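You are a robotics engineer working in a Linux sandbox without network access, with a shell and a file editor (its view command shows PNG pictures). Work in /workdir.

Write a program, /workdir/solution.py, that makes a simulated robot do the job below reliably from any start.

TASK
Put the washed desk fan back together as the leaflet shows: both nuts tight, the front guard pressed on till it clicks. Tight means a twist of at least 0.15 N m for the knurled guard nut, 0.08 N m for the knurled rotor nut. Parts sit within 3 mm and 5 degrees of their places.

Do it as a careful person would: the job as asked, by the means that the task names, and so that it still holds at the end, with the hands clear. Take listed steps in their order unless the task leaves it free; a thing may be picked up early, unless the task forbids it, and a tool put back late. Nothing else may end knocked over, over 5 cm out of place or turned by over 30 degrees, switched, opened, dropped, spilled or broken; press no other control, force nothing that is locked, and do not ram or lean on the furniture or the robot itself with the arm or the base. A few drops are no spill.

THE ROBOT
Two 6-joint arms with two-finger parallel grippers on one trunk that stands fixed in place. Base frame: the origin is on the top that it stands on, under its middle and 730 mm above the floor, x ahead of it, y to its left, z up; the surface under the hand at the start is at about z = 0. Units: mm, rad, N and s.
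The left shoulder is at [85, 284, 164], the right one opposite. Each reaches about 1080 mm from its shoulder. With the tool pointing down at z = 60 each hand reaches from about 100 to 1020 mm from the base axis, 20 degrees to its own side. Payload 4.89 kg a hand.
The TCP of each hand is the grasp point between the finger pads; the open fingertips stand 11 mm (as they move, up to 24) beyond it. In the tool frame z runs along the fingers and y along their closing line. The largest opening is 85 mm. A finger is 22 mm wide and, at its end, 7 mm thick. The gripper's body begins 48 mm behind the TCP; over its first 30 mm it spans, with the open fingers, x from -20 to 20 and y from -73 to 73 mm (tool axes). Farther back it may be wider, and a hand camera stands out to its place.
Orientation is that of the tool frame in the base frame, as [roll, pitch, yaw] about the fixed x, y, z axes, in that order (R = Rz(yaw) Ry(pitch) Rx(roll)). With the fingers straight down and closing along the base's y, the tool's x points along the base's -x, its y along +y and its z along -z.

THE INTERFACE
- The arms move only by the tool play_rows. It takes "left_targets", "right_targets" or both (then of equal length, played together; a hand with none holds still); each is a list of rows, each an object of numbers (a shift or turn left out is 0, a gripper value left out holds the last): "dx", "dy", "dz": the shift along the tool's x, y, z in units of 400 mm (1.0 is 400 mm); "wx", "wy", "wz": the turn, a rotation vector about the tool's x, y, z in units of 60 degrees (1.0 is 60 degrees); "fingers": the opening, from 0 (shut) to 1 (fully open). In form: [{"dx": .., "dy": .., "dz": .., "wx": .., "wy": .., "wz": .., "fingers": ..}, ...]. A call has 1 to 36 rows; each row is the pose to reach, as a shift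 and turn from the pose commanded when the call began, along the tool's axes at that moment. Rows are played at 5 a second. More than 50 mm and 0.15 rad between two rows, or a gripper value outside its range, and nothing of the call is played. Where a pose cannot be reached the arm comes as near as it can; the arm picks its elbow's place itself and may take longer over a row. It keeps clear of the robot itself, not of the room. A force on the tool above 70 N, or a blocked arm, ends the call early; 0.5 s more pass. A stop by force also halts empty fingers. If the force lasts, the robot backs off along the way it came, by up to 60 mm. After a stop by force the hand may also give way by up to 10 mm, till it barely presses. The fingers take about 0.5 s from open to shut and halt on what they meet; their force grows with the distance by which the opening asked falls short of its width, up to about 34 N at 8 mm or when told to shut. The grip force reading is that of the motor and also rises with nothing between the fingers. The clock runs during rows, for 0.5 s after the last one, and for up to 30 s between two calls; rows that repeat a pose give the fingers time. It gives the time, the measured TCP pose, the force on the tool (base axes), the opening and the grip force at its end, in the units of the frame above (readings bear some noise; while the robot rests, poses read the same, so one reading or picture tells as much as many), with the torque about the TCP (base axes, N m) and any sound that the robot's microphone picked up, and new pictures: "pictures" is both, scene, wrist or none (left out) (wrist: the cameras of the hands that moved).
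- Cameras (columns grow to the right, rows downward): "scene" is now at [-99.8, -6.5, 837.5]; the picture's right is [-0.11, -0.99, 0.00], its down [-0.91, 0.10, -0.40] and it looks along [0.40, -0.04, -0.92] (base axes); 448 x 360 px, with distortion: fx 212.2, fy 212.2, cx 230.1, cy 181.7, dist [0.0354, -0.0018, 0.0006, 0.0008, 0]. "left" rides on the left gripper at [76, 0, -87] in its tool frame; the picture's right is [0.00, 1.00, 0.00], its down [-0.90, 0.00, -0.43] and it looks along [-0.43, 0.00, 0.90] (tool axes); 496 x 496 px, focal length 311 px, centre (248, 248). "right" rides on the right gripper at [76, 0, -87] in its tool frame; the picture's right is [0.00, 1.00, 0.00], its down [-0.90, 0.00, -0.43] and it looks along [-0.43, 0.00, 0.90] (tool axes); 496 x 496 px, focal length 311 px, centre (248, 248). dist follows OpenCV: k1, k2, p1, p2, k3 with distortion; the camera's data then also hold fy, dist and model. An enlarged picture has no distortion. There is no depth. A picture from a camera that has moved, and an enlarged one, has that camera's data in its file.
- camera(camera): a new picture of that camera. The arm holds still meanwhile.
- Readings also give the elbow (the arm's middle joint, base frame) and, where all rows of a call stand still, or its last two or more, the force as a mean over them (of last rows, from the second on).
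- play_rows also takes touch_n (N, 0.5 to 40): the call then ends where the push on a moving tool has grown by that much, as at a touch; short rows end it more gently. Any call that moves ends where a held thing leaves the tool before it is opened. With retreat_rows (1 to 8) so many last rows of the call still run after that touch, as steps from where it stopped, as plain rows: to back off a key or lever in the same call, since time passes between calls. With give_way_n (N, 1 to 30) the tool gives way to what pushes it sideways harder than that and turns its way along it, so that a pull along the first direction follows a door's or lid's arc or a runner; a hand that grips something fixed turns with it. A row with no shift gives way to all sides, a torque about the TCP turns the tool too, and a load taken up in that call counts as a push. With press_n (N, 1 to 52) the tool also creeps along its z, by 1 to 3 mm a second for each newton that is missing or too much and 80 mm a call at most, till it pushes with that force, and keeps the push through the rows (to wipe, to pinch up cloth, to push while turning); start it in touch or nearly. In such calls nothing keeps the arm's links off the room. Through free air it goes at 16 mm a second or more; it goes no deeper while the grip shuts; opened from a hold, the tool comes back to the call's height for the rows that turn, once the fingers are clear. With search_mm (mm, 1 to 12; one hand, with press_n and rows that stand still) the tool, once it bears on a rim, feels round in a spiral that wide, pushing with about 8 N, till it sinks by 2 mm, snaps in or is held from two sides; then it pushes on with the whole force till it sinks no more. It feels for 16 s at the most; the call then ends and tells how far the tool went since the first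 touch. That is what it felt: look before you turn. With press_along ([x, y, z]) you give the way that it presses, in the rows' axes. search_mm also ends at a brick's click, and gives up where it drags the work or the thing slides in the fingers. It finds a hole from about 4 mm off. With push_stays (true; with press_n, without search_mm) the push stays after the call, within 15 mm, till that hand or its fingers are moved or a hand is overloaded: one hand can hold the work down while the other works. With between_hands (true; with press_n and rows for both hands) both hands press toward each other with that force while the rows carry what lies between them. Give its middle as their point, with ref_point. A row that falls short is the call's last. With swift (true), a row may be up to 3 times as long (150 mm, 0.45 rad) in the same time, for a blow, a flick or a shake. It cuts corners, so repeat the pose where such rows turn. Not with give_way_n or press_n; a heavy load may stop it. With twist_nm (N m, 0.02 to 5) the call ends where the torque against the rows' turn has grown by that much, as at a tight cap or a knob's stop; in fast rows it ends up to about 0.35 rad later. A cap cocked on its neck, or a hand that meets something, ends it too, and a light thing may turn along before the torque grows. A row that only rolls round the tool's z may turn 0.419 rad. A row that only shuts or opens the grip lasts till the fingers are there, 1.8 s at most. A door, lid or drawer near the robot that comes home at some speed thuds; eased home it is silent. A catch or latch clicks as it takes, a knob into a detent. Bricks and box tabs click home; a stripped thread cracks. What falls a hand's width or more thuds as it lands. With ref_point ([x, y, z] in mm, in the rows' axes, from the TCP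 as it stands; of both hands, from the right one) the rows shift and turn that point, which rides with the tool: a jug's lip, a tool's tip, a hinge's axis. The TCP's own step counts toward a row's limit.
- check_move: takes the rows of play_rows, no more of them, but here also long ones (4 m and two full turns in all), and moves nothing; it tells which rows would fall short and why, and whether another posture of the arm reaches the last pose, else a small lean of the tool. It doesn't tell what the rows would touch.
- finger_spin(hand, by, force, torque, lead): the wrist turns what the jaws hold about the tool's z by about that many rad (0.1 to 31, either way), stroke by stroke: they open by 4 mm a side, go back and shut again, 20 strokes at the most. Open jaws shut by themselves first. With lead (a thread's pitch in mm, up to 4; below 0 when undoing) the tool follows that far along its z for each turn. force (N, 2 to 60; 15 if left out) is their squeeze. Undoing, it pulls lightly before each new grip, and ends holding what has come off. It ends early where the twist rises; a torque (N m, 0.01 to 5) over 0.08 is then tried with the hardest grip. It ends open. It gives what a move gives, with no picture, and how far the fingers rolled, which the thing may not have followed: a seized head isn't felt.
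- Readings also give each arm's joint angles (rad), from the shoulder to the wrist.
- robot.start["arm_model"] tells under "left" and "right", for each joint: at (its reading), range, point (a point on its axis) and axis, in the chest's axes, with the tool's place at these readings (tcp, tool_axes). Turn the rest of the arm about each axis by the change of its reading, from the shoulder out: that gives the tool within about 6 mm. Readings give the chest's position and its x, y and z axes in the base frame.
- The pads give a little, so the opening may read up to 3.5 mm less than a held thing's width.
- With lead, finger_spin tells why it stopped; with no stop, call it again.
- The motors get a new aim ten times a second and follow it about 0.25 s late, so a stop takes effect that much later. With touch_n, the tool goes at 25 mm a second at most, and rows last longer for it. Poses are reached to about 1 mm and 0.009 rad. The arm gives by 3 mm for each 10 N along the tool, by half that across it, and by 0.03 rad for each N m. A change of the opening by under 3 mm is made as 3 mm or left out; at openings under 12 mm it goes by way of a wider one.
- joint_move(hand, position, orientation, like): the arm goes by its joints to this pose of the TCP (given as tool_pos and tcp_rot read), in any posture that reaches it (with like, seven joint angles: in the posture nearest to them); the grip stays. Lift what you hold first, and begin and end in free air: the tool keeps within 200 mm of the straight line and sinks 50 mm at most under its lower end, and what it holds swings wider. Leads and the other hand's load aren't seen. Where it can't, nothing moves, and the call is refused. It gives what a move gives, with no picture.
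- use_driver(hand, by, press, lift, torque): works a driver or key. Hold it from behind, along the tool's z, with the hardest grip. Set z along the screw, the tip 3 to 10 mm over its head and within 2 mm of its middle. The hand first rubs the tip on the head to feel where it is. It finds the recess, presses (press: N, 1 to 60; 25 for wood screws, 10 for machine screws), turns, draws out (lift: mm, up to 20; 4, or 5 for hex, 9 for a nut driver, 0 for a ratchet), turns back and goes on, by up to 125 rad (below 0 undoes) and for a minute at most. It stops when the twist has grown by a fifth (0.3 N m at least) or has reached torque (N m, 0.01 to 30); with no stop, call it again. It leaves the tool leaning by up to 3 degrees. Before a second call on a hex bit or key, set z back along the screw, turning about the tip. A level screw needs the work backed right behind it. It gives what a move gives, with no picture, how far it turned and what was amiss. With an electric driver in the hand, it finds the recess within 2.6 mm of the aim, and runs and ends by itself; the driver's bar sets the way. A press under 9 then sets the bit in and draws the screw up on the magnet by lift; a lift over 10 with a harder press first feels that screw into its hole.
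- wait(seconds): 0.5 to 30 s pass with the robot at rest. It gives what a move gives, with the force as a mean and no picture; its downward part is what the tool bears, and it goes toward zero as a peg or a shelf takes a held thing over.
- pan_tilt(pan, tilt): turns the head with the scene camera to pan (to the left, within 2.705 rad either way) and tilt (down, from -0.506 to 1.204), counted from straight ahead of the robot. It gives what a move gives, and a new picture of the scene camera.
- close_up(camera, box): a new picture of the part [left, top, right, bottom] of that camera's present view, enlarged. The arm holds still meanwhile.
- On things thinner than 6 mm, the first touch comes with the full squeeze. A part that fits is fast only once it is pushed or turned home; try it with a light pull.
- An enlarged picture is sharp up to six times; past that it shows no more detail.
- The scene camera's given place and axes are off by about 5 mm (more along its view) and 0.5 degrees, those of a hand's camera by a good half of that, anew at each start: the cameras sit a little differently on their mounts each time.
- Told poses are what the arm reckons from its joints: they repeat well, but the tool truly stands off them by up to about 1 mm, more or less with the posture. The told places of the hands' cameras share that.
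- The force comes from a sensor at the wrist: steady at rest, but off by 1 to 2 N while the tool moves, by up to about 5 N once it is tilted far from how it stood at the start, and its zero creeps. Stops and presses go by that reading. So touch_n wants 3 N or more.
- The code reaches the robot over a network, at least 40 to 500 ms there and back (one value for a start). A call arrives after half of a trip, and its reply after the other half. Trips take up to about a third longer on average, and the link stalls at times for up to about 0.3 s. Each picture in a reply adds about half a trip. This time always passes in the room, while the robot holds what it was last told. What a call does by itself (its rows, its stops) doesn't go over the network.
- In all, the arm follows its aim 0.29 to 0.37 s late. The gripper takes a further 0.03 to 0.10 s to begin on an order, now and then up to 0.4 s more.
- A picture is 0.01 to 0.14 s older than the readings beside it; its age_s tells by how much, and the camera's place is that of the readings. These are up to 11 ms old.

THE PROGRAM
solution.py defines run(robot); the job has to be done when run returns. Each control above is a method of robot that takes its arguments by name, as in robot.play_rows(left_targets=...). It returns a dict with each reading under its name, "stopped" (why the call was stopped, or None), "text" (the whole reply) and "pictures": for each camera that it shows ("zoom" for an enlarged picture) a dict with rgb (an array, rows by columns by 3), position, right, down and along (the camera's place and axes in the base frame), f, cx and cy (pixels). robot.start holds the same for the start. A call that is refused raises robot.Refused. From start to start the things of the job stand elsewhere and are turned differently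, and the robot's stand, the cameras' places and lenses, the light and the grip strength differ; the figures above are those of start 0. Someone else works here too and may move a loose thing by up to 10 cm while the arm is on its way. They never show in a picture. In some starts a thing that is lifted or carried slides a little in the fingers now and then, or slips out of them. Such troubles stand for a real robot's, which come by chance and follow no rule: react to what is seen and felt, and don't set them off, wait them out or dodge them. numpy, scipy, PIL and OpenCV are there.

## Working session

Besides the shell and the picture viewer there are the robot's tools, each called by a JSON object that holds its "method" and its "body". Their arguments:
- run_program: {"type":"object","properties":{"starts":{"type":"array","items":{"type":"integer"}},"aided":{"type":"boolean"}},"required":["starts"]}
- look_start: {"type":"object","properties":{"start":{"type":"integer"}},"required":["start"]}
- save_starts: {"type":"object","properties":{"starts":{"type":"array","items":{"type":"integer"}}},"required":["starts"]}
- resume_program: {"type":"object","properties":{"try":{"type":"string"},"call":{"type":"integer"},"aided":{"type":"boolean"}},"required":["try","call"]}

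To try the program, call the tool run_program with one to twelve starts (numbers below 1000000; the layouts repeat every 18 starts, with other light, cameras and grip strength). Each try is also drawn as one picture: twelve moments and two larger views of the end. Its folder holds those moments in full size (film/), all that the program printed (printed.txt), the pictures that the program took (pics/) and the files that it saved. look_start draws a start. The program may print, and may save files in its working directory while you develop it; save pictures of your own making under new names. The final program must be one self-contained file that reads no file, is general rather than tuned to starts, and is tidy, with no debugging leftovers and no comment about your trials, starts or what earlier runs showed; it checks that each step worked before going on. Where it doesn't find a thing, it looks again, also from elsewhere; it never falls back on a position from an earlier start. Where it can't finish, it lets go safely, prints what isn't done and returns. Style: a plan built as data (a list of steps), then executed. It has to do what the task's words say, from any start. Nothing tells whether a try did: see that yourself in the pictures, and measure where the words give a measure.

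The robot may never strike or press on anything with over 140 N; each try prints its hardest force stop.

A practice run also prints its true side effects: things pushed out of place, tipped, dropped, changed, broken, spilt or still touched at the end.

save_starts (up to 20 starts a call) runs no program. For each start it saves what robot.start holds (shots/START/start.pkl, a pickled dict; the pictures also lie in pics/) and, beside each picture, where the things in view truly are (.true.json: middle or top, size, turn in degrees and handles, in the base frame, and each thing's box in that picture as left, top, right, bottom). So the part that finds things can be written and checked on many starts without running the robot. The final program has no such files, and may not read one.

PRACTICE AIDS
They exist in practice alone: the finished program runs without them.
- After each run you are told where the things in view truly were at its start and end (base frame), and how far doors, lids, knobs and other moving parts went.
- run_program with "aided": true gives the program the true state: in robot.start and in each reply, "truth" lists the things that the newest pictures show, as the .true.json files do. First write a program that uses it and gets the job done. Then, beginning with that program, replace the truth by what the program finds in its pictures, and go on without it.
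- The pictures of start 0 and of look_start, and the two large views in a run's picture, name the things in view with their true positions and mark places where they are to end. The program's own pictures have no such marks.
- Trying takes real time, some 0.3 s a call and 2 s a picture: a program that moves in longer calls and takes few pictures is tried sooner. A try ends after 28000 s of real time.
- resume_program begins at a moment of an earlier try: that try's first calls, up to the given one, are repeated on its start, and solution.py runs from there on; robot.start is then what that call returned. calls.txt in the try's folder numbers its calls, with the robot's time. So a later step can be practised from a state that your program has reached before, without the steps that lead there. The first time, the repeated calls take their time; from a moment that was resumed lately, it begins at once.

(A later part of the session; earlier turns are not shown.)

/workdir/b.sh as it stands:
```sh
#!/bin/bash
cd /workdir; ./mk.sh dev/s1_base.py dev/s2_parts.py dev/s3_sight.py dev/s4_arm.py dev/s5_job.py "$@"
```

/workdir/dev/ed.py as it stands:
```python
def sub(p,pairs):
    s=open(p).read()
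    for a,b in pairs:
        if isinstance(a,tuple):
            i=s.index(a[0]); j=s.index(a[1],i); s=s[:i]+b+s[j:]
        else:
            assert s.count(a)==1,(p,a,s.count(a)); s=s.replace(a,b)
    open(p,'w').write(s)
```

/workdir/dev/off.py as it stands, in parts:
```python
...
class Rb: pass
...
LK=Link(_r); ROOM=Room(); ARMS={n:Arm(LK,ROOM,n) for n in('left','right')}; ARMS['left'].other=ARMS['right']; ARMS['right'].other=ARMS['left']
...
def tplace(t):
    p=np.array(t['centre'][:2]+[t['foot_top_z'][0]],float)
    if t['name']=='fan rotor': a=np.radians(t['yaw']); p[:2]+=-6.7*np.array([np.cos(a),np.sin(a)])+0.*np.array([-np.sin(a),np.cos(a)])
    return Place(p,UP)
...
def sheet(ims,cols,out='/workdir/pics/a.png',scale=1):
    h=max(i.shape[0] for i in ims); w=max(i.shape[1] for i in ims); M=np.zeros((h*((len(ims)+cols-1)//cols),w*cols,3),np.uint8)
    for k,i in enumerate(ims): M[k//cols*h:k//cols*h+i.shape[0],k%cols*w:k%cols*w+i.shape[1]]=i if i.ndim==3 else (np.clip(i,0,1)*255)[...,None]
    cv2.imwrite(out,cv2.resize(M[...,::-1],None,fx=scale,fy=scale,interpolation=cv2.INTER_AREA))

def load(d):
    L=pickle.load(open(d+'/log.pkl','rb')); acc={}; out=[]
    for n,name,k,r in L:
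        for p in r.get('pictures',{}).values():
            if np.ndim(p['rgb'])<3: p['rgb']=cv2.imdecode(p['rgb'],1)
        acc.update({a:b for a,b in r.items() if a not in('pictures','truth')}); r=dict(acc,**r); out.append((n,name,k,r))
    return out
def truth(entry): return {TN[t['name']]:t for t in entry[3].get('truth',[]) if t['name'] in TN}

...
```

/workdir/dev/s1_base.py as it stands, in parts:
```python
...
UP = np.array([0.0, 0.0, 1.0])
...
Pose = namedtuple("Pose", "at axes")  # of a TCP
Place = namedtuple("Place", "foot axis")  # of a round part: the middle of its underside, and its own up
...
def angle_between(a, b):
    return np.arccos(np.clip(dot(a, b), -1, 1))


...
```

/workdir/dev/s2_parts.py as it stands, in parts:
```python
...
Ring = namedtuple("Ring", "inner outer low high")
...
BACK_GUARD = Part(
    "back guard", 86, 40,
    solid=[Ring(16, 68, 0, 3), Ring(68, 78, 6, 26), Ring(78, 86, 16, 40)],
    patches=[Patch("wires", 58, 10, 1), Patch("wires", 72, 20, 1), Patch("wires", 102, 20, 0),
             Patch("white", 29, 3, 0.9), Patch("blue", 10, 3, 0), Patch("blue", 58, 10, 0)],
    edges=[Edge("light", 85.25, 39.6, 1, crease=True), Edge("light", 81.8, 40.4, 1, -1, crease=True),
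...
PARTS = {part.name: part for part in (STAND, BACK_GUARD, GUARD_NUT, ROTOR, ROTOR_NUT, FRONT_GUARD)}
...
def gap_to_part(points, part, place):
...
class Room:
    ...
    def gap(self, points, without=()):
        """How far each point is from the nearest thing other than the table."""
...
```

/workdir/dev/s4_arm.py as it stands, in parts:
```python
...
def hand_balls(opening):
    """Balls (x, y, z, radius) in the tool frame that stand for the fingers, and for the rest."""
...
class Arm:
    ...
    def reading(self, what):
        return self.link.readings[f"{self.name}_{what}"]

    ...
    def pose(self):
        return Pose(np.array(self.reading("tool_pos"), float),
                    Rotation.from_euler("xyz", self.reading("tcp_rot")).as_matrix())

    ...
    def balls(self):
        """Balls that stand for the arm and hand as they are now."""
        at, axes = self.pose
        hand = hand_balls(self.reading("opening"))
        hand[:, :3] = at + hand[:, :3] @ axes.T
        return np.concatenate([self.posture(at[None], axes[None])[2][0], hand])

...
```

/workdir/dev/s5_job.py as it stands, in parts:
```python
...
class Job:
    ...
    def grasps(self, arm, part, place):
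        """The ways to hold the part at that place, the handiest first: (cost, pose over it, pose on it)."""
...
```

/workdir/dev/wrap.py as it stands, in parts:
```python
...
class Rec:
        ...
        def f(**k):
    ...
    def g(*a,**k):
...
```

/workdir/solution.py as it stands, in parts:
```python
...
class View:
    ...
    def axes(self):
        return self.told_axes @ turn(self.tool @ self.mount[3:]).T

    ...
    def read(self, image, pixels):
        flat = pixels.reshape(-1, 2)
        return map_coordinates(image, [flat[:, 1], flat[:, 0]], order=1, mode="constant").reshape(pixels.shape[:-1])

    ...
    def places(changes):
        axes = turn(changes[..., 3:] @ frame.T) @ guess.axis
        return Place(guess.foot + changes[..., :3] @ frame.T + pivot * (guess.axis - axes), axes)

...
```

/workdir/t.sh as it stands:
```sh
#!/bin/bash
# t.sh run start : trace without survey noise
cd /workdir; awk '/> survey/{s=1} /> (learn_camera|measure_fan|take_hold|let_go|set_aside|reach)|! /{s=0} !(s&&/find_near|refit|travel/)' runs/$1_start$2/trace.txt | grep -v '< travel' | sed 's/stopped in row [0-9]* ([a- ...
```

{"method": "run_program", "body": {"starts": [62,63,65,66,67,68,69,70], "aided": true}}

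```text
start 62: the program ran to its end; ended at 1593 s after 883 calls; force stops 0; side effects: none; picture: runs/034_start62/film.png
truly, at the start (base frame, mm): desk fan stand middle [292.0, 114.0, 83.0], turned -67.0 degrees; white back guard middle [265.0, 300.0, 20.0], turned -90.0 degrees; fan rotor middle [213.0, -330.0, 13.0], turned 24.0 degrees; knurled guard nut middle [185.0, 459.0, 7.0], turned -139.0 degrees; knurled rotor nut middle [330.0, 425.0, 10.0], turned -122.0 degrees; blue front guard middle [202.0, -99.0, 30.0], turned -98.0 degrees; leaflet middle [512.0, 326.0, 133.0], turned -88.0 degrees; domino middle [550.0, -100.0, 4.0], turned -69.0 degrees; domino middle [530.0, -165.0, 4.0], turned 10.0 degrees; domino middle [590.0, -145.0, 4.0], turned -20.0 degrees; domino middle [605.0, -85.0, 4.0], turned -104.0 degrees; domino middle [545.0, -30.0, 4.0], turned -122.0 degrees; domino middle [605.0, -210.0, 4.0], turned 5.0 degrees; domino middle [600.0, -15.0, 4.0], turned -82.0 degrees; pack of cards middle [580.0, -280.0, 10.0], turned -78.0 degrees; harmonica middle [490.0, -315.0, 11.0], turned -98.0 degrees
truly, at the end (base frame, mm): desk fan stand middle [288.0, 117.0, 83.0], turned -69.0 degrees; white back guard middle [288.0, 117.0, 125.0], turned -138.0 degrees; fan rotor middle [289.0, 124.0, 140.0], turned 85.0 degrees; knurled guard nut middle [288.0, 117.0, 114.0], turned 125.0 degrees; knurled rotor nut middle [353.0, 293.0, 16.0], turned 171.0 degrees; blue front guard middle [202.0, -99.0, 30.0], turned -98.0 degrees; leaflet middle [512.0, 326.0, 133.0], turned -88.0 degrees; stand fan plug middle [649.0, -590.0, 190.0], turned -90.0 degrees; harmonica middle [490.0, -315.0, 11.0], turned -98.0 degrees
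guard nut: forced drop over
guard nut: the guard nut is out of reach
guard nut: the guard nut is out of reach
guard nut: the guard nut is out of reach
guard nut: the guard nut is out of reach
guard nut: the guard nut is no longer where it was
guard nut: the guard nut is out of reach
guard nut: the guard nut is out of reach
guard nut: the guard nut is out of reach
rotor nut: forced drop tumble
rotor nut: the fingers do not get round the rotor nut
rotor nut: the fingers do not get round the rotor nut
rotor nut: the fingers do not get round the rotor nut
rotor nut: the fingers do not get round the rotor nut
Not done: rotor nut, front guard
sim time 1593.0 calls 883

start 63: the program ran to its end; ended at 2103 s after 1196 calls; force stops 0; side effects: none; picture: runs/034_start63/film.png
truly, at the start (base frame, mm): desk fan stand middle [359.0, 13.0, 83.0], turned -104.0 degrees; white back guard middle [341.0, 199.0, 20.0], turned -89.0 degrees; fan rotor middle [426.0, -425.0, 13.0], turned -80.0 degrees; knurled guard nut middle [181.0, 294.0, 7.0], turned -95.0 degrees; knurled rotor nut middle [383.0, 398.0, 10.0], turned 125.0 degrees; blue front guard middle [428.0, -197.0, 30.0], turned -103.0 degrees; leaflet middle [625.0, 197.0, 133.0], turned -88.0 degrees; domino middle [650.0, -200.0, 4.0], turned -69.0 degrees; domino middle [630.0, -265.0, 4.0], turned 10.0 degrees; domino middle [645.0, -130.0, 4.0], turned -122.0 degrees; domino middle [690.0, -245.0, 4.0], turned -20.0 degrees; domino middle [705.0, -185.0, 4.0], turned -104.0 degrees; domino middle [700.0, -115.0, 4.0], turned -82.0 degrees; domino middle [705.0, -310.0, 4.0], turned 5.0 degrees; harmonica middle [590.0, -415.0, 11.0], turned -98.0 degrees; pack of cards middle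 [680.0, -380.0, 10.0], turned -78.0 degrees
truly, at the end (base frame, mm): desk fan stand middle [356.0, 15.0, 83.0], turned -103.0 degrees; white back guard middle [355.0, 14.0, 125.0], turned -117.0 degrees; fan rotor middle [363.0, 13.0, 140.0], turned -20.0 degrees; knurled guard nut middle [356.0, 15.0, 114.0], turned -57.0 degrees; knurled rotor nut middle [403.0, 40.0, 118.0], turned 114.0 degrees; blue front guard middle [428.0, -197.0, 30.0], turned -103.0 degrees
guard nut: forced drop over
rotor nut: forced drop over
rotor nut: the rotor nut is out of reach
rotor nut: the rotor nut is out of reach
rotor nut: the rotor nut is out of reach
rotor nut: the rotor nut is out of reach
rotor nut: the rotor nut is out of reach
rotor nut: the rotor nut is out of reach
Not done: rotor nut, front guard
sim time 2102.8 calls 1196

start 65: the program ran to its end; ended at 1711 s after 1017 calls; force stops 0; side effects: none; picture: runs/034_start65/film.png
truly, at the start (base frame, mm): desk fan stand middle [256.0, 64.0, 83.0], turned 177.0 degrees; white back guard middle [185.0, 237.0, 20.0], turned -92.0 degrees; fan rotor middle [299.0, -370.0, 13.0], turned 175.0 degrees; knurled rotor nut middle [267.0, 386.0, 10.0], turned -75.0 degrees; blue front guard middle [172.0, -139.0, 30.0], turned -99.0 degrees; leaflet middle [461.0, 255.0, 133.0], turned -95.0 degrees; domino middle [540.0, -195.0, 4.0], turned -20.0 degrees; domino middle [480.0, -215.0, 4.0], turned 10.0 degrees; domino middle [500.0, -150.0, 4.0], turned -69.0 degrees; domino middle [555.0, -135.0, 4.0], turned -104.0 degrees; domino middle [555.0, -260.0, 4.0], turned 5.0 degrees; pack of cards middle [530.0, -330.0, 10.0], turned -78.0 degrees; domino middle [495.0, -80.0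, 4.0], turned -122.0 degrees; domino middle [550.0, -65.0, 4.0], turned -82.0 degrees; harmonica middle [440.0, -365.0, 11.0], turned -98.0 degrees; succulent middle [525.0, -450.0, 53.0], turned -90.0 degrees
truly, at the end (base frame, mm): desk fan stand middle [253.0, 67.0, 83.0], turned 178.0 degrees; white back guard middle [254.0, 66.0, 125.0], turned -136.0 degrees; fan rotor middle [355.0, -301.0, 13.0], turned -169.0 degrees; knurled guard nut middle [253.0, 67.0, 114.0], turned -28.0 degrees; knurled rotor nut middle [264.0, 124.0, 118.0], turned 147.0 degrees; blue front guard middle [172.0, -139.0, 30.0], turned -99.0 degrees; leaflet middle [461.0, 255.0, 133.0], turned -95.0 degrees; harmonica middle [456.0, -366.0, 11.0], turned -95.0 degrees; stand fan plug middle [599.0, -640.0, 190.0], turned -90.0 degrees; succulent middle [525.0, -450.0, 53.0], turned -90.0 degrees
guard nut: forced drop over
rotor nut: forced drop over
rotor nut: the rotor nut is out of reach
rotor: the right arm has no clear way
rotor: the right arm has no clear way
rotor: the right arm has no clear way
rotor: the right arm has no clear way
rotor: the fingers do not get round the rotor
rotor: the fingers do not get round the rotor
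rotor: the right arm has no clear way
rotor: the right arm has no clear way
rotor: the right arm has no clear way
rotor: the right arm has no clear way
rotor: the right arm has no clear way
Not done: rotor, rotor nut, front guard
sim time 1711.1 calls 1017

start 66: the program ran to its end; ended at 1257 s after 544 calls; force stops 0; side effects: none; picture: runs/034_start66/film.png
truly, at the start (base frame, mm): desk fan stand middle [355.0, 61.0, 83.0], turned -106.0 degrees; white back guard middle [257.0, 256.0, 20.0], turned -91.0 degrees; fan rotor middle [290.0, -368.0, 13.0], turned 136.0 degrees; knurled guard nut middle [268.0, 391.0, 7.0], turned -62.0 degrees; knurled rotor nut middle [378.0, 419.0, 10.0], turned -68.0 degrees; blue front guard middle [300.0, -139.0, 30.0], turned -85.0 degrees; leaflet middle [566.0, 242.0, 133.0], turned -89.0 degrees; domino middle [600.0, -150.0, 4.0], turned -69.0 degrees; domino middle [580.0, -215.0, 4.0], turned 10.0 degrees; domino middle [595.0, -80.0, 4.0], turned -122.0 degrees; domino middle [640.0, -195.0, 4.0], turned -20.0 degrees; domino middle [655.0, -135.0, 4.0], turned -104.0 degrees; domino middle [650.0, -65.0, 4.0], turned -82.0 degrees; domino middle [655.0, -260.0, 4.0], turned 5.0 degrees; pack of cards middle [630.0, -330.0, 10.0], turned -78.0 degrees; harmonica middle [540.0, -365.0, 11.0], turned -98.0 degrees
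truly, at the end (base frame, mm): desk fan stand middle [352.0, 64.0, 83.0], turned -107.0 degrees; white back guard middle [352.0, 64.0, 125.0], turned -139.0 degrees; fan rotor middle [346.0, 61.0, 140.0], turned -154.0 degrees; knurled guard nut middle [352.0, 64.0, 114.0], turned -177.0 degrees; knurled rotor nut middle [352.0, 64.0, 163.0], turned 81.0 degrees; blue front guard middle [352.0, 64.0, 168.0], turned -55.0 degrees; leaflet middle [566.0, 242.0, 133.0], turned -89.0 degrees
guard nut: forced drop over
rotor nut: forced drop over
The fan is together.
sim time 1256.7 calls 544

start 67: the program ran to its end; ended at 1051 s after 522 calls; force stops 0; side effects: none; picture: runs/034_start67/film.png
truly, at the start (base frame, mm): desk fan stand middle [315.0, 53.0, 83.0], turned -79.0 degrees; white back guard middle [234.0, 263.0, 20.0], turned -94.0 degrees; fan rotor middle [314.0, -345.0, 13.0], turned -113.0 degrees; knurled guard nut middle [302.0, 404.0, 7.0], turned 165.0 degrees; knurled rotor nut middle [392.0, 419.0, 10.0], turned -78.0 degrees; blue front guard middle [279.0, -136.0, 30.0], turned -1.0 degrees; leaflet middle [529.0, 274.0, 133.0], turned -90.0 degrees; domino middle [580.0, -215.0, 4.0], turned 10.0 degrees; domino middle [600.0, -150.0, 4.0], turned -69.0 degrees; domino middle [640.0, -195.0, 4.0], turned -20.0 degrees; domino middle [595.0, -80.0, 4.0], turned -122.0 degrees; domino middle [655.0, -135.0, 4.0], turned -104.0 degrees; domino middle [655.0, -260.0, 4.0], turned 5.0 degrees; harmonica middle [540.0, -365.0, 11.0], turned -98.0 degrees; pack of cards middle [630.0, -330.0, 10.0], turned -78.0 degrees; domino middle [650.0, -65.0, 4.0], turned -82.0 degrees
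truly, at the end (base frame, mm): desk fan stand middle [311.0, 56.0, 83.0], turned -78.0 degrees; white back guard middle [311.0, 57.0, 125.0], turned -154.0 degrees; fan rotor middle [315.0, 51.0, 140.0], turned -53.0 degrees; knurled guard nut middle [311.0, 56.0, 114.0], turned 28.0 degrees; knurled rotor nut middle [311.0, 56.0, 163.0], turned -126.0 degrees; blue front guard middle [311.0, 57.0, 168.0], turned 37.0 degrees; leaflet middle [529.0, 274.0, 133.0], turned -90.0 degrees
guard nut: forced drop over
rotor nut: forced drop tumble
front guard: the front guard left the fingers
The fan is together.
sim time 1051.0 calls 522

start 68: the program ran to its end; ended at 800 s after 595 calls; force stops 0; side effects: none; picture: runs/034_start68/film.png
truly, at the start (base frame, mm): desk fan stand middle [290.0, 103.0, 83.0], turned -84.0 degrees; white back guard middle [233.0, 303.0, 20.0], turned -89.0 degrees; fan rotor middle [244.0, -348.0, 13.0], turned -3.0 degrees; knurled guard nut middle [245.0, 432.0, 7.0], turned 8.0 degrees; knurled rotor nut middle [329.0, 477.0, 10.0], turned -122.0 degrees; blue front guard middle [184.0, -108.0, 30.0], turned -72.0 degrees; leaflet middle [504.0, 285.0, 133.0], turned -94.0 degrees; domino middle [550.0, -100.0, 4.0], turned -69.0 degrees; domino middle [590.0, -145.0, 4.0], turned -20.0 degrees; domino middle [530.0, -165.0, 4.0], turned 10.0 degrees; domino middle [605.0, -85.0, 4.0], turned -104.0 degrees; domino middle [545.0, -30.0, 4.0], turned -122.0 degrees; domino middle [605.0, -210.0, 4.0], turned 5.0 degrees; domino middle [600.0, -15.0, 4.0], turned -82.0 degrees; pack of cards middle [580.0, -280.0, 10.0], turned -78.0 degrees; harmonica middle [490.0, -315.0, 11.0], turned -98.0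 degrees
truly, at the end (base frame, mm): desk fan stand middle [290.0, 103.0, 83.0], turned -84.0 degrees; white back guard middle [290.0, 104.0, 125.0], turned -131.0 degrees; fan rotor middle [244.0, -348.0, 13.0], turned -3.0 degrees; knurled guard nut middle [330.0, 174.0, 15.0], turned -68.0 degrees; knurled rotor nut middle [329.0, 477.0, 10.0], turned -122.0 degrees; blue front guard middle [184.0, -108.0, 30.0], turned -72.0 degrees; leaflet middle [504.0, 285.0, 133.0], turned -94.0 degrees; stand fan plug middle [649.0, -590.0, 190.0], turned -90.0 degrees; harmonica middle [490.0, -315.0, 11.0], turned -98.0 degrees
back guard: the back guard left the fingers
guard nut: forced drop over
guard nut: the guard nut is out of reach
guard nut: the guard nut is out of reach
guard nut: the guard nut is out of reach
guard nut: the guard nut is out of reach
guard nut: the guard nut is out of reach
guard nut: the guard nut is out of reach
guard nut: the guard nut is no longer where it was
guard nut: the guard nut is no longer where it was
guard nut: the guard nut is out of reach
guard nut: the guard nut is out of reach
guard nut: the guard nut is out of reach
guard nut: the fingers do not get round the guard nut
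guard nut: the guard nut is out of reach
guard nut: the guard nut is out of reach
Not done: guard nut, rotor, rotor nut, front guard
sim time 800.4 calls 595

start 69: the program ran to its end; ended at 1680 s after 966 calls; force stops 0; side effects: none; picture: runs/034_start69/film.png
truly, at the start (base frame, mm): desk fan stand middle [380.0, -6.0, 83.0], turned -89.0 degrees; white back guard middle [335.0, 210.0, 20.0], turned -92.0 degrees; fan rotor middle [341.0, -449.0, 13.0], turned 180.0 degrees; knurled guard nut middle [198.0, 329.0, 7.0], turned -61.0 degrees; knurled rotor nut middle [399.0, 378.0, 10.0], turned -102.0 degrees; blue front guard middle [363.0, -219.0, 30.0], turned -103.0 degrees; leaflet middle [613.0, 216.0, 133.0], turned -93.0 degrees; domino middle [630.0, -265.0, 4.0], turned 10.0 degrees; domino middle [650.0, -200.0, 4.0], turned -69.0 degrees; harmonica middle [590.0, -415.0, 11.0], turned -98.0 degrees; domino middle [645.0, -130.0, 4.0], turned -122.0 degrees; domino middle [690.0, -245.0, 4.0], turned -20.0 degrees; domino middle [705.0, -185.0, 4.0], turned -104.0 degrees; domino middle [705.0, -310.0, 4.0], turned 5.0 degrees; pack of cards middle [680.0, -380.0, 10.0], turned -78.0 degrees; domino middle [700.0, -115.0, 4.0], turned -82.0 degrees
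truly, at the end (base frame, mm): desk fan stand middle [376.0, -6.0, 83.0], turned -88.0 degrees; white back guard middle [376.0, -5.0, 125.0], turned -127.0 degrees; fan rotor middle [159.0, 93.0, 13.0], turned -89.0 degrees; knurled guard nut middle [376.0, -6.0, 114.0], turned -117.0 degrees; knurled rotor nut middle [396.0, 50.0, 118.0], turned 144.0 degrees; blue front guard middle [363.0, -219.0, 30.0], turned -103.0 degrees; leaflet middle [613.0, 216.0, 133.0], turned -93.0 degrees
guard nut: forced drop tumble
rotor nut: forced drop over
rotor nut: the rotor nut is out of reach
rotor: the right arm has no clear way
rotor: the right arm has no clear way
rotor: the right arm has no clear way
rotor: the right arm has no clear way
rotor: the right arm has no clear way
rotor: the right arm has no clear way
rotor: the right arm has no clear way
rotor: the right arm has no clear way
rotor: the right arm has no clear way
rotor: the right arm has no clear way
rotor: the right arm has no clear way
Not done: rotor, rotor nut, front guard
sim time 1680.0 calls 966

start 70: the program ran to its end; ended at 1113 s after 547 calls; force stops 0; side effects: none; picture: runs/034_start70/film.png
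truly, at the start (base frame, mm): desk fan stand middle [328.0, 10.0, 83.0], turned 81.0 degrees; white back guard middle [343.0, 206.0, 20.0], turned -88.0 degrees; fan rotor middle [423.0, -383.0, 13.0], turned 73.0 degrees; knurled guard nut middle [221.0, 347.0, 7.0], turned -118.0 degrees; knurled rotor nut middle [440.0, 351.0, 10.0], turned -82.0 degrees; blue front guard middle [318.0, -182.0, 30.0], turned -83.0 degrees; leaflet middle [601.0, 184.0, 133.0], turned -98.0 degrees; domino middle [650.0, -200.0, 4.0], turned -69.0 degrees; domino middle [645.0, -130.0, 4.0], turned -122.0 degrees; domino middle [630.0, -265.0, 4.0], turned 10.0 degrees; domino middle [690.0, -245.0, 4.0], turned -20.0 degrees; domino middle [705.0, -185.0, 4.0], turned -104.0 degrees; domino middle [700.0, -115.0, 4.0], turned -82.0 degrees; domino middle [705.0, -310.0, 4.0], turned 5.0 degrees; harmonica middle [590.0, -415.0, 11.0], turned -98.0 degrees; pack of cards middle [680.0, -380.0, 10.0], turned -78.0 degrees
truly, at the end (base frame, mm): desk fan stand middle [324.0, 14.0, 83.0], turned 81.0 degrees; white back guard middle [324.0, 14.0, 125.0], turned -117.0 degrees; fan rotor middle [320.0, 19.0, 140.0], turned 133.0 degrees; knurled guard nut middle [324.0, 14.0, 114.0], turned 19.0 degrees; knurled rotor nut middle [324.0, 14.0, 163.0], turned -75.0 degrees; blue front guard middle [324.0, 14.0, 168.0], turned -53.0 degrees; leaflet middle [601.0, 184.0, 133.0], turned -98.0 degrees
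guard nut: forced drop over
rotor nut: forced drop over
The fan is together.
sim time 1113.1 calls 547
```

```bash
cd /workdir; ./t.sh 034 62 190 | awk '/DROP/{s=1} s' | grep -vE "let_go|STATE|spin" | head -30; echo ......; ./t.sh 034 62 190 | awk '/DROP tumble/{s=1} s' | grep -vE "let_go|STATE|spin" | head -24
```

```text
[159 t196] DROP over guard nut [ -1.4 -0.4 186.1]
[160 t198] ! travel forced drop over
[160 t198] ! carry forced drop over
[160 t198] ! put_on forced drop over
[160 t198] ! attempt forced drop over
[167 t206] > attempt guard nut
[167 t206] > survey guard nut
[180 t206] > find_on_fan guard nut
[193 t244] < find_fallen guard nut [308.3 156.2 108.4] 1.2deg s0.66 d0.21 | [308.3 156.1 108.5] 1.9deg s0.64 d0.22 T[308. 156. 108.] tilt 0 yaw 169.0 cpu21.7
[193 t244] > set_aside guard nut
[193 t244] ! set_aside the guard nut is out of reach
[193 t244] ! attempt the guard nut is out of reach
[199 t275] > attempt guard nut
[199 t275] > survey guard nut
[213 t275] > find_on_fan guard nut
[226 t314] < find_fallen guard nut [308.3 156.2 108.2] 1.0deg s0.66 d0.22 | [308.3 156.2 108.3] 1.4deg s0.65 d0.22 T[308. 156. 108.] tilt 0 yaw 169.0 cpu19.6
[226 t314] > set_aside guard nut
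[226 t314] ! set_aside the guard nut is out of reach
[226 t314] ! attempt the guard nut is out of reach
[232 t343] > attempt guard nut
[232 t343] > survey guard nut
[245 t343] > find_on_fan guard nut
[258 t378] < find_fallen guard nut [308.3 156.3 108.2] 1.5deg s0.64 d0.22 | [308.3 156.3 108.2] 1.8deg s0.63 d0.22 T[308. 156. 108.] tilt 0 yaw 169.0 cpu17.7
[258 t378] > set_aside guard nut
[258 t378] ! set_aside the guard nut is out of reach
[258 t378] ! attempt the guard nut is out of reach
[264 t405] > attempt guard nut
[264 t405] > survey guard nut
[277 t405] > find_on_fan guard nut
[290 t440] < find_fallen guard nut [308.2 156.2 108.5] 1.0deg s0.67 d0.22 | [308. 156.2 108.5] 2.9deg s0.63 d0.22 T[308. 156. 108.] tilt 0 yaw 169.0 cpu18.6
......
[627 t1190] DROP tumble rotor nut [ 28.3 293.4 86.2]
[628 t1193] ! travel forced drop tumble
[628 t1193] ! carry forced drop tumble
[628 t1193] ! put_on forced drop tumble
[628 t1193] ! attempt forced drop tumble
[634 t1201] > attempt rotor nut
[634 t1201] > survey rotor nut
[643 t1201] > measure_fan left rotor nut
[653 t1224] < find_near stand [288.4 117.3 0. ] 0.0deg s0.84 d0.44 T[288. 117. 0.] tilt 0 yaw -69.0
[653 t1224] > take_hold left rotor nut
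[658 t1234] < find_near rotor nut [275.8 369. 20. ] 180.0deg s0.88 d0.08 T[275. 369. 10.] tilt 180 yaw 23.0
[658 t1234] < refit rotor nut [275.8 369. 20. ] 180.0deg s0.88 (next 0.50 0deg) d0.08 T[275. 369. 10.] tilt 180 yaw 23.0 cpu2.8
[660 t1240] < find_near rotor nut [275.6 369.1 20. ] 180.0deg s0.83 d0.08 T[275. 369. 10.] tilt 180 yaw 23.0
[660 t1240] < refit rotor nut [275.6 369.1 20. ] 180.0deg s0.83 (next 0.35 90deg) d0.08 T[275. 369. 10.] tilt 180 yaw 23.0 cpu2.4
[663 t1246] > lift left
[665 t1248] < find_near rotor nut [295.2 353.6 47.9] 178.1deg s0.94 d0.09 T[295. 354. 36.] tilt 180 yaw 23.0
[665 t1248] < measure_load in hand [ 1.9 0.3 11.2] [-41.9 0.4] open 32.0 
[665 t1248] > put_down left
[665 t1248] > carry left [320. 300. 0.] 35
[668 t1254] < find_near rotor nut [321.9 311. 50.3] 90.1deg s0.94 d0.21 T[319. 298. 50.] tilt 92 yaw -11.0
[668 t1254] < measure_load in hand [ 2.2 0.1 11.2] [-41.9 0.4] open 32.0 
[670 t1259] stop TOUCH [322.6 316.1 26.4] [-1.3, -0.6, 1.3] yaw 79.4
[670 t1259] > release left rotor nut [321.7 310.1 16. ] 90.0deg
[672 t1262] > take_hold left rotor nut
```

```bash
cd /workdir && for s in 65 69; do ./t.sh 034 $s 170 | awk '/DROP over rotor nut/{s=1} s' | grep -vE "let_go|STATE|spin|release|lift" | head -34; echo ......; done; grep -A400 "DROP over rotor nut" runs/034_start63/trace.txt | grep "find_fallen" | head -3 | cut -c1-200;  grep -A400 "DROP over rotor nut" runs/034_start65/trace.txt | grep "find_fallen" | head -3 | cut -c1-200; grep -A400 "DROP over rotor nut" runs/034_start69/trace.txt | grep "find_fallen" | head -3 | cut -c1-200; grep -A400 "DROP over guard nut" runs/034_start62/trace.txt | grep "find_fallen" | head -3 | cut -c1-200
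```

```text
[441 t855] DROP over rotor nut [ -0.3 0.3 186.4]
[442 t857] ! travel forced drop over
[442 t857] ! carry forced drop over
[442 t857] ! put_on forced drop over
[442 t857] ! attempt forced drop over
[448 t866] > attempt rotor nut
[448 t866] > survey rotor nut
[456 t866] > find_on_fan rotor nut
[470 t895] < find_fallen rotor nut [265.1 123.2 128.6] 177.4deg s0.79 d0.11 | [265.1 123.2 128.8] 178.1deg s0.79 d0.11 T[264. 124. 118.] tilt 180 yaw 147.0 cpu21.3
[470 t895] > reach_under_rotor rotor nut
[470 t895] > set_aside rotor
[470 t895] > take_hold left rotor
[474 t922] < find_near rotor [253.5 66.8 127. ] 0.0deg s0.68 d0.53 T[253.1 66.4 127. ] tilt 0 yaw -108.0
[474 t922] < refit rotor [253.5 66.8 127. ] 0.0deg s0.68 (next 0.63 4deg) d0.53 T[253.1 66.4 127. ] tilt 0 yaw -108.0 
[476 t926] < find_near rotor [253.2 66.7 127. ] 0.0deg s0.74 d0.53 T[253.1 66.4 127. ] tilt 0 yaw -108.0
[476 t926] < refit rotor [253.2 66.7 127. ] 0.0deg s0.74 (next 0.63 4deg) d0.53 T[253.1 66.4 127. ] tilt 0 yaw -108.0 
[480 t932] < find_near rotor [252.8 67.1 180.2] 0.6deg s0.84 d0.55 T[253.1 67.4 180. ] tilt 0 yaw -108.0
[480 t932] < measure_load in hand [ 0.6 0.2 41.2] [-0.3 0.3] open 35.9 
[480 t932] > put_down left
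[480 t932] > carry left [ 400. -100. 0.] 35
[483 t938] < find_near rotor [ 399.7 -100.6 36.1] 0.7deg s0.90 d0.49 T[ 399.6 -100.3 35. ] tilt 0 yaw -122.0
[483 t938] < measure_load in hand [ 0.5 0.2 41.2] [-0.3 0.3] open 35.9 
[485 t943] stop TOUCH [ 400.3 -100.7 41.8] [0.4, 0.6, 0.5] yaw -179.8
[487 t946] > find_on_fan rotor nut
[501 t967] < find_fallen rotor nut [264.9 123. 129.1] 178.6deg s0.92 d0.08 | [264.9 123. 129.1] 178.0deg s0.92 d0.09 T[264. 124. 118.] tilt 180 yaw 147.0 cpu18.5
[501 t967] > set_aside rotor nut
[501 t967] ! set_aside the rotor nut is out of reach
[501 t967] ! reach_under_rotor the rotor nut is out of reach
[501 t967] ! attempt the rotor nut is out of reach
[508 t998] > attempt rotor
[508 t998] > survey rotor
[517 t998] > measure_fan right rotor
[527 t1022] < find_near stand [252.9 66.6 0. ] 0.0deg s0.79 d0.67 T[253. 67. 0.] tilt 0 yaw 178.0
[527 t1022] > take_hold right rotor
......
[380 t758] DROP over rotor nut [ -0.1 0.3 186.9]
[381 t761] ! travel forced drop over
[381 t761] ! carry forced drop over
[381 t761] ! put_on forced drop over
[381 t761] ! attempt forced drop over
[387 t770] > attempt rotor nut
[387 t770] > survey rotor nut
[395 t770] > find_on_fan rotor nut
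[408 t799] < find_fallen rotor nut [399.8 49.5 114.6] 13.0deg s0.67 d0.19 | [399.7 49.6 114.6] 12.7deg s0.67 d0.19 T[396. 50. 118.] tilt 180 yaw 144.0 cpu21.2
[408 t799] > reach_under_rotor rotor nut
[408 t799] > set_aside rotor
[408 t799] > take_hold right rotor
[412 t827] < find_near rotor [376.8 -5.6 127. ] 0.0deg s0.69 d0.55 T[375.3 -5.4 127. ] tilt 0 yaw -101.0
[412 t827] < refit rotor [376.8 -5.6 127. ] 0.0deg s0.69 (next 0.63 171deg) d0.55 T[375.3 -5.4 127. ] tilt 0 yaw -101.0 
[415 t830] < find_near rotor [376.8 -5.8 127. ] 0.0deg s0.68 d0.56 T[375.3 -5.4 127. ] tilt 0 yaw -101.0
[415 t830] < refit rotor [376.8 -5.8 127. ] 0.0deg s0.68 (next 0.63 171deg) d0.56 T[375.3 -5.4 127. ] tilt 0 yaw -101.0 
[417 t833] < find_near rotor [376.4 -5.7 127. ] 0.0deg s0.76 d0.52 T[375.3 -5.4 127. ] tilt 0 yaw -101.0
[417 t833] < refit rotor [376.4 -5.7 127. ] 0.0deg s0.76 (next 0.63 171deg) d0.52 T[375.3 -5.4 127. ] tilt 0 yaw -101.0 
[420 t839] < find_near rotor [376.5 -5.4 180. ] 0.4deg s0.84 d0.51 T[375.3 -5.4 180. ] tilt 0 yaw -101.0
[420 t839] < measure_load in hand [-0.4 -0. 41.3] [0.1 0.2] open 36.0 
[420 t839] > put_down right
[420 t839] > carry right [160. 100. 0.] 35
[424 t846] < find_near rotor [159.8 99.9 35.7] 0.1deg s0.89 d0.49 T[158.5 99.7 35. ] tilt 0 yaw -86.0
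[424 t846] < measure_load in hand [-0.5 -0.2 41.3] [0.1 0.2] open 36.0 
[426 t851] stop stopped in row 5 (right hand): the force on the tool changed by as muc [159. 100.3 41.4] [-1.4, 0.3, -0.4] yaw -173.3
[428 t854] > find_on_fan rotor nut
[441 t875] < find_fallen rotor nut [397.4 49.8 128.9] 178.4deg s0.92 d0.08 | [397.4 49.8 129. ] 179.5deg s0.92 d0.08 T[396. 50. 118.] tilt 180 yaw 144.0 cpu21.4
[441 t875] > set_aside rotor nut
[441 t875] ! set_aside the rotor nut is out of reach
[441 t875] ! reach_under_rotor the rotor nut is out of reach
[441 t875] ! attempt the rotor nut is out of reach
[448 t910] > attempt rotor
[448 t910] > survey rotor
[458 t910] > measure_fan right rotor
......
[378 t769]    < find_fallen rotor nut  T[403.  41. 118.] tilt 180 yaw 114.0 cpu19.8
[437 t870]    < find_fallen rotor nut [403.   40.9 128.7] 178.6deg s0.92 d0.08 | [403.   40.9 128.8] 178.8deg s0.91 d0.08 T[403.  41. 118.] tilt 180 yaw 114.0 cpu21.5
[518 t1020]    < find_fallen rotor nut  T[403.  41. 118.] tilt 180 yaw 114.0 
[470 t895]    < find_fallen rotor nut [265.1 123.2 128.6] 177.4deg s0.79 d0.11 | [265.1 123.2 128.8] 178.1deg s0.79 d0.11 T[264. 124. 118.] tilt 180 yaw 147.0 cpu21.3
[501 t967]    < find_fallen rotor nut [264.9 123.  129.1] 178.6deg s0.92 d0.08 | [264.9 123.  129.1] 178.0deg s0.92 d0.09 T[264. 124. 118.] tilt 180 yaw 147.0 cpu18.5
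[408 t799]    < find_fallen rotor nut [399.8  49.5 114.6] 13.0deg s0.67 d0.19 | [399.7  49.6 114.6] 12.7deg s0.67 d0.19 T[396.  50. 118.] tilt 180 yaw 144.0 cpu21.2
[441 t875]    < find_fallen rotor nut [397.4  49.8 128.9] 178.4deg s0.92 d0.08 | [397.4  49.8 129. ] 179.5deg s0.92 d0.08 T[396.  50. 118.] tilt 180 yaw 144.0 cpu21.4
[193 t244]    < find_fallen guard nut [308.3 156.2 108.4] 1.2deg s0.66 d0.21 | [308.3 156.1 108.5] 1.9deg s0.64 d0.22 T[308. 156. 108.] tilt 0 yaw 169.0 cpu21.7
[226 t314]    < find_fallen guard nut [308.3 156.2 108.2] 1.0deg s0.66 d0.22 | [308.3 156.2 108.3] 1.4deg s0.65 d0.22 T[308. 156. 108.] tilt 0 yaw 169.0 cpu19.6
[258 t378]    < find_fallen guard nut [308.3 156.3 108.2] 1.5deg s0.64 d0.22 | [308.3 156.3 108.2] 1.8deg s0.63 d0.22 T[308. 156. 108.] tilt 0 yaw 169.0 cpu17.7
```

```bash
cd /workdir && ./t.sh 034 62 170 | awk '/\[672 /{s=1} s' | grep -vE "let_go|STATE|spin|find_near" | head -16; grep -E "^\[(67[2-9]|68[0-9]) .*travel" runs/034_start62/trace.txt | head -5; echo .....; awk '/\[527 /{s=1} s' runs/034_start65/trace.txt | grep -v "find_near rotor.*127" | head -24 | cut -c1-170; echo ....;  awk '/\[458 /{s=1} s' runs/034_start69/trace.txt | head -30 | cut -c1-170
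```

```text
[672 t1262] > take_hold left rotor nut
[675 t1264] < refit rotor nut [355.4 303.8 16. ] 90.0deg s0.91 (next 0.64 90deg) d0.34 T[353. 293. 16.] tilt 90 yaw 171.0 cpu2.6
[678 t1269] < refit rotor nut [355.2 303.7 16. ] 90.0deg s0.93 (next 0.74 90deg) d0.40 T[353. 293. 16.] tilt 90 yaw 171.0 cpu2.9
[679 t1275] stop TOUCH [356.5 284.5 29.4] [1.5, -1.6, 3.5] yaw 79.1
[683 t1278] < refit rotor nut [355.1 303.6 16. ] 90.0deg s0.88 (next 0.62 90deg) d0.38 T[353. 293. 16.] tilt 90 yaw 171.0 cpu2.8
[684 t1284] stop TOUCH [354.9 280.7 30.4] [1.2, -1.1, 3.6] yaw 76.4
[688 t1286] < refit rotor nut [354.9 303.5 16. ] 90.0deg s0.88 (next 0.61 90deg) d0.38 T[353. 293. 16.] tilt 90 yaw 171.0 cpu2.7
[689 t1292] stop TOUCH [355.6 279.9 30.4] [1.7, -0.5, 3.5] yaw 76.3
[693 t1295] < refit rotor nut [355.2 303.6 16. ] 90.0deg s0.88 (next 0.65 90deg) d0.38 T[353. 293. 16.] tilt 90 yaw 171.0 cpu2.7
[694 t1300] stop TOUCH [355.6 280. 30.3] [1.5, -1.1, 2.8] yaw 76.5
[698 t1303] < refit rotor nut [355.1 303.7 16. ] 90.0deg s0.89 (next 0.62 90deg) d0.38 T[353. 293. 16.] tilt 90 yaw 171.0 cpu3.0
[699 t1309] stop TOUCH [356. 280.2 30.3] [2.7, -1.0, 3.7] yaw 76.5
[700 t1310] ! take_hold the fingers do not get round the rotor nut
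[700 t1310] ! attempt the fingers do not get round the rotor nut
[707 t1320] > attempt rotor nut
[707 t1320] > survey rotor nut
[674 t1264]   < travel left [330.  283.   63.9] lean 17 yaw -100 
[677 t1269]   < travel left [364.3 276.9  63.9] lean 17 yaw -99 
[682 t1278]   < travel left [362.  268.1  62.1] lean 23 yaw -99 
[687 t1286]   < travel left [362.1 268.   62.1] lean 23 yaw -99 
.....
[527 t1022]   < find_near stand [252.9  66.6   0. ] 0.0deg s0.79 d0.67 T[253.  67.   0.] tilt 0 yaw 178.0
[527 t1022]  > take_hold right rotor
[530 t1029]   < travel right [ 399.1 -100.    70.9] lean 0 yaw -29 
[531 t1029]    < find_near rotor [ 398.6 -100.2    0. ] 0.0deg s0.82 d0.57 T[ 398.6 -100.3    0. ] tilt 0 yaw -122.0
[531 t1029]   < refit rotor [ 398.6 -100.2    0. ] 0.0deg s0.82  d0.57 T[ 398.6 -100.3    0. ] tilt 0 yaw -122.0 
[533 t1033]    < find_near rotor [398.6 -99.9   0. ] 0.0deg s0.86 d0.56 T[ 398.6 -100.3    0. ] tilt 0 yaw -122.0
[533 t1033]   < refit rotor [398.6 -99.9   0. ] 0.0deg s0.86  d0.56 T[ 398.6 -100.3    0. ] tilt 0 yaw -122.0 
[534 t1035]  > lift right
[536 t1037]   < find_near rotor [398.3 -99.8  35.7] 0.6deg s0.90 d0.54 T[398.6 -99.3  35. ] tilt 0 yaw -122.0
[536 t1037]  < measure_load in hand [ 0.  -0.5 40.8] [-0.1 -0.1] open 35.9 
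[536 t1037]  > put_on right rotor
[536 t1037]   > carry right [252.9  66.6 127. ] 187
[536 t1037]    ! travel the right arm has no clear way
[536 t1037]   ! carry the right arm has no clear way
[536 t1037]  ! put_on the right arm has no clear way
[536 t1037] ! attempt the right arm has no clear way
[536 t1037] > let_go 
[538 t1039]  < travel left [370. 330. 440.] lean 14 yaw -0 
[538 t1039]  > lift right
[538 t1039]  > put_down right
[538 t1039]   > carry right [ 400. -220.    0.] 35
[540 t1042]    < travel right [ 400.3 -219.6   75.8] lean 0 yaw -44 
[541 t1042]    < find_near rotor [ 399.5 -219.2   35.2] 0.5deg s0.91 d0.54 T[ 401.  -219.5   35. ] tilt 0 yaw -138.0
[541 t1042]   < measure_load in hand [ 0.3 -0.4 40.8] [-0.1 -0.1] open 35.9 
....
[458 t910]    < find_near front guard [ 365.2 -217.8    0. ] 0.0deg s0.86 d0.14 T[ 363. -219.    0.] tilt 0 yaw -103.0
[458 t910]   < refit front guard [ 365.2 -217.8    0. ] 0.0deg s0.86  d0.14 T[ 363. -219.    0.] tilt 0 yaw -103.0 
[458 t910]  > measure_fan right rotor
[460 t926]   < travel right [375.2  -3.3 205. ] lean 0 yaw 124 
[465 t935]   < travel right [375.2  -3.3 205. ] lean 0 yaw -48 
[467 t935]   < find_near stand [376.7  -5.4   0. ] 0.0deg s0.83 d0.61 T[376.  -6.   0.] tilt 0 yaw -88.0
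[467 t935]  > take_hold right rotor
[470 t944]   < travel right [158.2 102.6  70.9] lean 0 yaw 9 
[471 t944]    < find_near rotor [159.3 100.6  -0. ] 0.0deg s0.81 d0.54 T[157.5 100.7   0. ] tilt 0 yaw -86.0
[471 t944]   < refit rotor [159.3 100.6  -0. ] 0.0deg s0.81  d0.54 T[157.5 100.7   0. ] tilt 0 yaw -86.0 
[473 t947]   < travel right [159.3 100.6  70.9] lean 0 yaw 6 
[474 t947]    < find_near rotor [159.2 100.5  -0. ] 0.0deg s0.79 d0.53 T[157.5 100.7   0. ] tilt 0 yaw -86.0
[474 t947]   < refit rotor [159.2 100.5  -0. ] 0.0deg s0.79  d0.53 T[157.5 100.7   0. ] tilt 0 yaw -86.0 
[476 t950]    < find_near rotor [159.1 100.4  -0. ] 0.0deg s0.85 d0.51 T[157.5 100.7   0. ] tilt 0 yaw -86.0
[476 t950]   < refit rotor [159.1 100.4  -0. ] 0.0deg s0.85  d0.51 T[157.5 100.7   0. ] tilt 0 yaw -86.0 
[477 t953]  > lift right
[479 t955]   < find_near rotor [158.3 100.2  35.2] 0.6deg s0.88 d0.52 T[157.5 100.7  34. ] tilt 0 yaw -86.0
[479 t955]  < measure_load in hand [ 0.5 -0.  41.3] [-0.2 -0.2] open 36.0 
[479 t955]  > put_on right rotor
[479 t955]   > carry right [376.7  -5.4 127. ] 187
[479 t955]    ! travel the right arm has no clear way
[479 t955]   ! carry the right arm has no clear way
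[479 t955]  ! put_on the right arm has no clear way
[479 t955] ! attempt the right arm has no clear way
[479 t955] > let_go 
[481 t957]  < travel left [370. 330. 440.] lean 14 yaw -0 
[481 t957]  > lift right
[481 t957]  > put_down right
[481 t957]   > carry right [160. 100.   0.] 35
[483 t959]    < travel right [160.4 100.2  76.3] lean 0 yaw 6 
```

```bash
cd /workdir && python3 - <<'E'
exec(open('dev/ed.py').read())
sub('dev/s2_parts.py',[('    solid=[Ring(16, 68, 0, 3), Ring(68, 78, 6, 26), Ring(78, 86, 16, 40)],\n','    solid=[Ring(16, 86, 0, 3), Ring(80, 86, 0, 40)],\n')])
E
cat > dev/t58.py <<'E'
exec(open('/workdir/dev/off.py').read())
def state(run,k):
    S=pickle.load(open(f'/workdir/runs/{run}/states.pkl','rb'))[k]
    r=Rb(); r.start=S['readings']; j=Job(r); j.room.places={n:Place(*p) for n,p in S['places'].items()}; j.room.leaflet=Pose(*S['leaflet']); j.room.left_wall=S['wall']; j.fitted=[PARTS[n] for n in S['fitted']]; j.homes=S['homes']
    return j
if __name__=='__main__':
  for run,ns in (('034_start62',(679,684,689)),('032_start58',(213,218)),('032_start65',(328,338,343))):
    L=pickle.load(open(f'/workdir/runs/{run}/log.pkl','rb')); T={}
    for n in ns:
        for e in L[:n]: T.update(truth(e)); LK.readings.update(e[3])
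        arm=ARMS['left']; B=arm.balls()[-len(hand_balls(50)):]; f=tplace(T['back guard']); g=gap_to_part(B[:,:3],BACK_GUARD,f)-B[:,3]; k=g.argmin()
        print(run,n,g[k].round(1),hand_balls(50)[k],(B[k,:3]-f.foot).round(),arm.reading('force'),arm.reading('torque'))
  for run,k,name in (('034_start62',3,'guard nut'),('034_start63',6,'rotor nut'),('034_start65',6,'rotor nut'),('034_start69',6,'rotor nut'),('034_start68',4,'guard nut')):
    j=state(run,k); p=j.room.places[name]; print(run,p.foot-j.fan,p.axis,[[(round(c),round(np.degrees(angle_between(o.axes[:,2],-UP)))) for c,o,_ in j.grasps(a,PARTS[name],p)[:4]] for a in j.arms],list(j.room.places))
E
python3 dev/t58.py
```

```text
034_start62 679 28.8 [ -40.    0. -118.   23.] [ 88. 106.  31.] [1.5, -1.6, 3.5] [0.13, 0.15, 0.03]
034_start62 684 8.8 [ -40.    0. -118.   23.] [81. 86. 22.] [1.2, -1.1, 3.6] [0.01, 0.08, 0.06]
034_start62 689 9.7 [ -40.    0. -118.   23.] [82. 86. 22.] [1.7, -0.5, 3.5] [-0.08, 0.1, 0.08]
032_start58 213 -10.7 [-40.   0. -90.  23.] [69. 63. 50.] [0.5, 0.2, 0.6] [-0.05, 0.07, -0.02]
032_start58 218 -8.8 [-40.   0. -90.  23.] [72. 69. 45.] [0.5, 0.6, 1.0] [-0.11, 0.07, 0.03]
032_start65 328 -6.0 [  0.  50. -80.  26.] [  4. 106.  42.] [0.1, 0.9, -0.2] [-0.12, 0.01, -0.03]
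032_start65 338 -5.8 [  0.  50. -80.  26.] [  4. 106.  31.] [0.2, 3.2, -0.2] [-0.29, 0.01, 0.02]
032_start65 343 -5.9 [  0.  50. -80.  26.] [  6. 106.  28.] [0.2, 0.6, -0.2] [-0.09, 0.03, -0.01]
034_start62 [ 17.44  42.67 108.41] [0.02 0.   1.  ] [[(28, 1), (29, 1), (30, 1), (32, 1)], [(92, 1), (92, 1), (102, 1), (111, 8)]] ['stand', 'rotor', 'rotor nut', 'front guard', 'back guard', 'guard nut']
034_start63 [ 46.95  26.58 128.74] [ 0.02 -0.   -1.  ] [[(427, 37), (430, 37), (432, 37), (439, 28)], [(431, 37), (435, 37), (441, 28), (445, 37)]] ['stand', 'front guard', 'back guard', 'guard nut', 'rotor', 'rotor nut']
034_start65 [ 10.79  56.05 129.1 ] [-0.01  0.02 -1.  ] [[(411, 37), (415, 37), (429, 28), (433, 28)], [(421, 37), (428, 37), (439, 28), (446, 28)]] ['stand', 'front guard', 'back guard', 'guard nut', 'rotor nut', 'rotor']
034_start69 [ 19.96  54.22 128.9 ] [ 0.02  0.02 -1.  ] [[(418, 38), (421, 38), (436, 29), (438, 29)], [(420, 38), (428, 38), (438, 29), (446, 29)]] ['stand', 'front guard', 'back guard', 'guard nut', 'rotor nut', 'rotor']
034_start68 [ 334.55 -497.59   13.  ] [-0. -0. -1.] [[], []] ['stand', 'rotor', 'rotor nut', 'front guard', 'back guard', 'guard nut']
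```

```bash
cd /workdir && cat > dev/t59.py <<'E'
exec(open('/workdir/dev/off.py').read())
L=load('/workdir/runs/034_start62')
for x in L[675:686]: print(x[0],x[1],x[3]['left_opening'],x[3]['left_tool_pos'],x[3]['left_force'],x[3]['left_torque'],x[3]['left_elbow'],(x[3]['stopped'] or '')[:200],len(x[2].get('left_targets',[])))
LK.readings.update(L[678][3]); a=ARMS['left']; B=a.balls(); S=pickle.load(open('/workdir/runs/034_start62/states.pkl','rb'))[-1]
ROOM.places={n:Place(*p) for n,p in S['places'].items()}; ROOM.leaflet=Pose(*S['leaflet']); ROOM.left_wall=S['wall']
g=ROOM.gap(B[:,:3])-B[:,3]
for k in np.argsort(g)[:12]: print(k,B[k].round(),g[k].round(1))
print(ROOM.leaflet.at,(B[:,2]-B[:,3])[18:].min(),a.pose.axes)
sheet([L[n-1][3]['pictures']['zoom']['rgb'] for n in (675,678,683)],4,scale=.7)
E
python3 dev/t59.py
```

```text
676 check_move 48.8 [330.3, 282.9, 64.2] [1.7, -0.6, 1.4] [0.04, 0.18, 0.05] [23.0, 419.2, 586.9]  4
677 play_rows 48.8 [363.8, 277.2, 63.3] [1.0, -0.6, 1.7] [0.01, 0.07, 0.02] [61.1, 412.9, 588.9]  2
678 close_up 48.8 [363.8, 277.2, 63.3] [1.0, -0.6, 1.7] [0.01, 0.07, 0.02] [61.1, 412.9, 588.9]  0
679 play_rows 48.8 [356.5, 284.5, 29.4] [1.5, -1.6, 3.5] [0.13, 0.15, 0.03] [86.1, 408.9, 588.1] stopped in row 3 (left hand): the force on the tool changed by as much as was asked; the commanded pose now lies on the row's line, as far along as the tool got 3
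680 play_rows 48.8 [364.1, 276.5, 64.2] [1.3, -0.8, 1.7] [0.06, 0.07, 0.01] [59.9, 413.1, 589.0]  3
681 check_move 48.8 [364.1, 276.5, 64.2] [1.3, -0.8, 1.7] [0.06, 0.07, 0.01] [59.9, 413.1, 589.0]  3
682 play_rows 48.8 [362.8, 267.9, 62.1] [1.6, -0.5, 2.0] [-0.03, 0.11, 0.09] [81.1, 407.2, 587.9]  3
683 close_up 48.8 [362.8, 267.9, 62.1] [1.6, -0.5, 2.0] [-0.03, 0.11, 0.09] [81.1, 407.2, 587.9]  0
684 play_rows 48.8 [354.9, 280.7, 30.4] [1.2, -1.1, 3.6] [0.01, 0.08, 0.06] [101.0, 401.9, 587.0] stopped in row 3 (left hand): the force on the tool changed by as much as was asked; the commanded pose now lies on the row's line, as far along as the tool got 3
685 play_rows 48.8 [361.6, 267.8, 61.7] [1.8, -0.8, 1.7] [0.02, 0.15, 0.08] [83.0, 406.1, 588.0]  3
686 check_move 48.8 [361.6, 267.8, 61.7] [1.8, -0.8, 1.7] [0.02, 0.15, 0.08] [83.0, 406.1, 588.0]  2
43 [327. 298.  22.   4.] 7.2
39 [324. 285.  20.   4.] 7.6
44 [329. 296.  30.   4.] 8.0
40 [326. 284.  28.   4.] 8.2
51 [381. 290.   7.   4.] 8.7
47 [379. 277.   5.   4.] 9.1
52 [383. 288.  15.   4.] 9.5
48 [381. 276.  13.   4.] 9.6
41 [328. 282.  37.   4.] 11.4
45 [331. 295.  39.   4.] 11.4
62 [423. 262.  93.  26.] 12.4
49 [383. 274.  22.   4.] 12.7
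[416.77 322.35   0.  ] 0.6682271122866048 [[ 0.19  0.96 -0.23]
 [ 0.97 -0.14  0.19]
 [ 0.15 -0.26 -0.95]]
```

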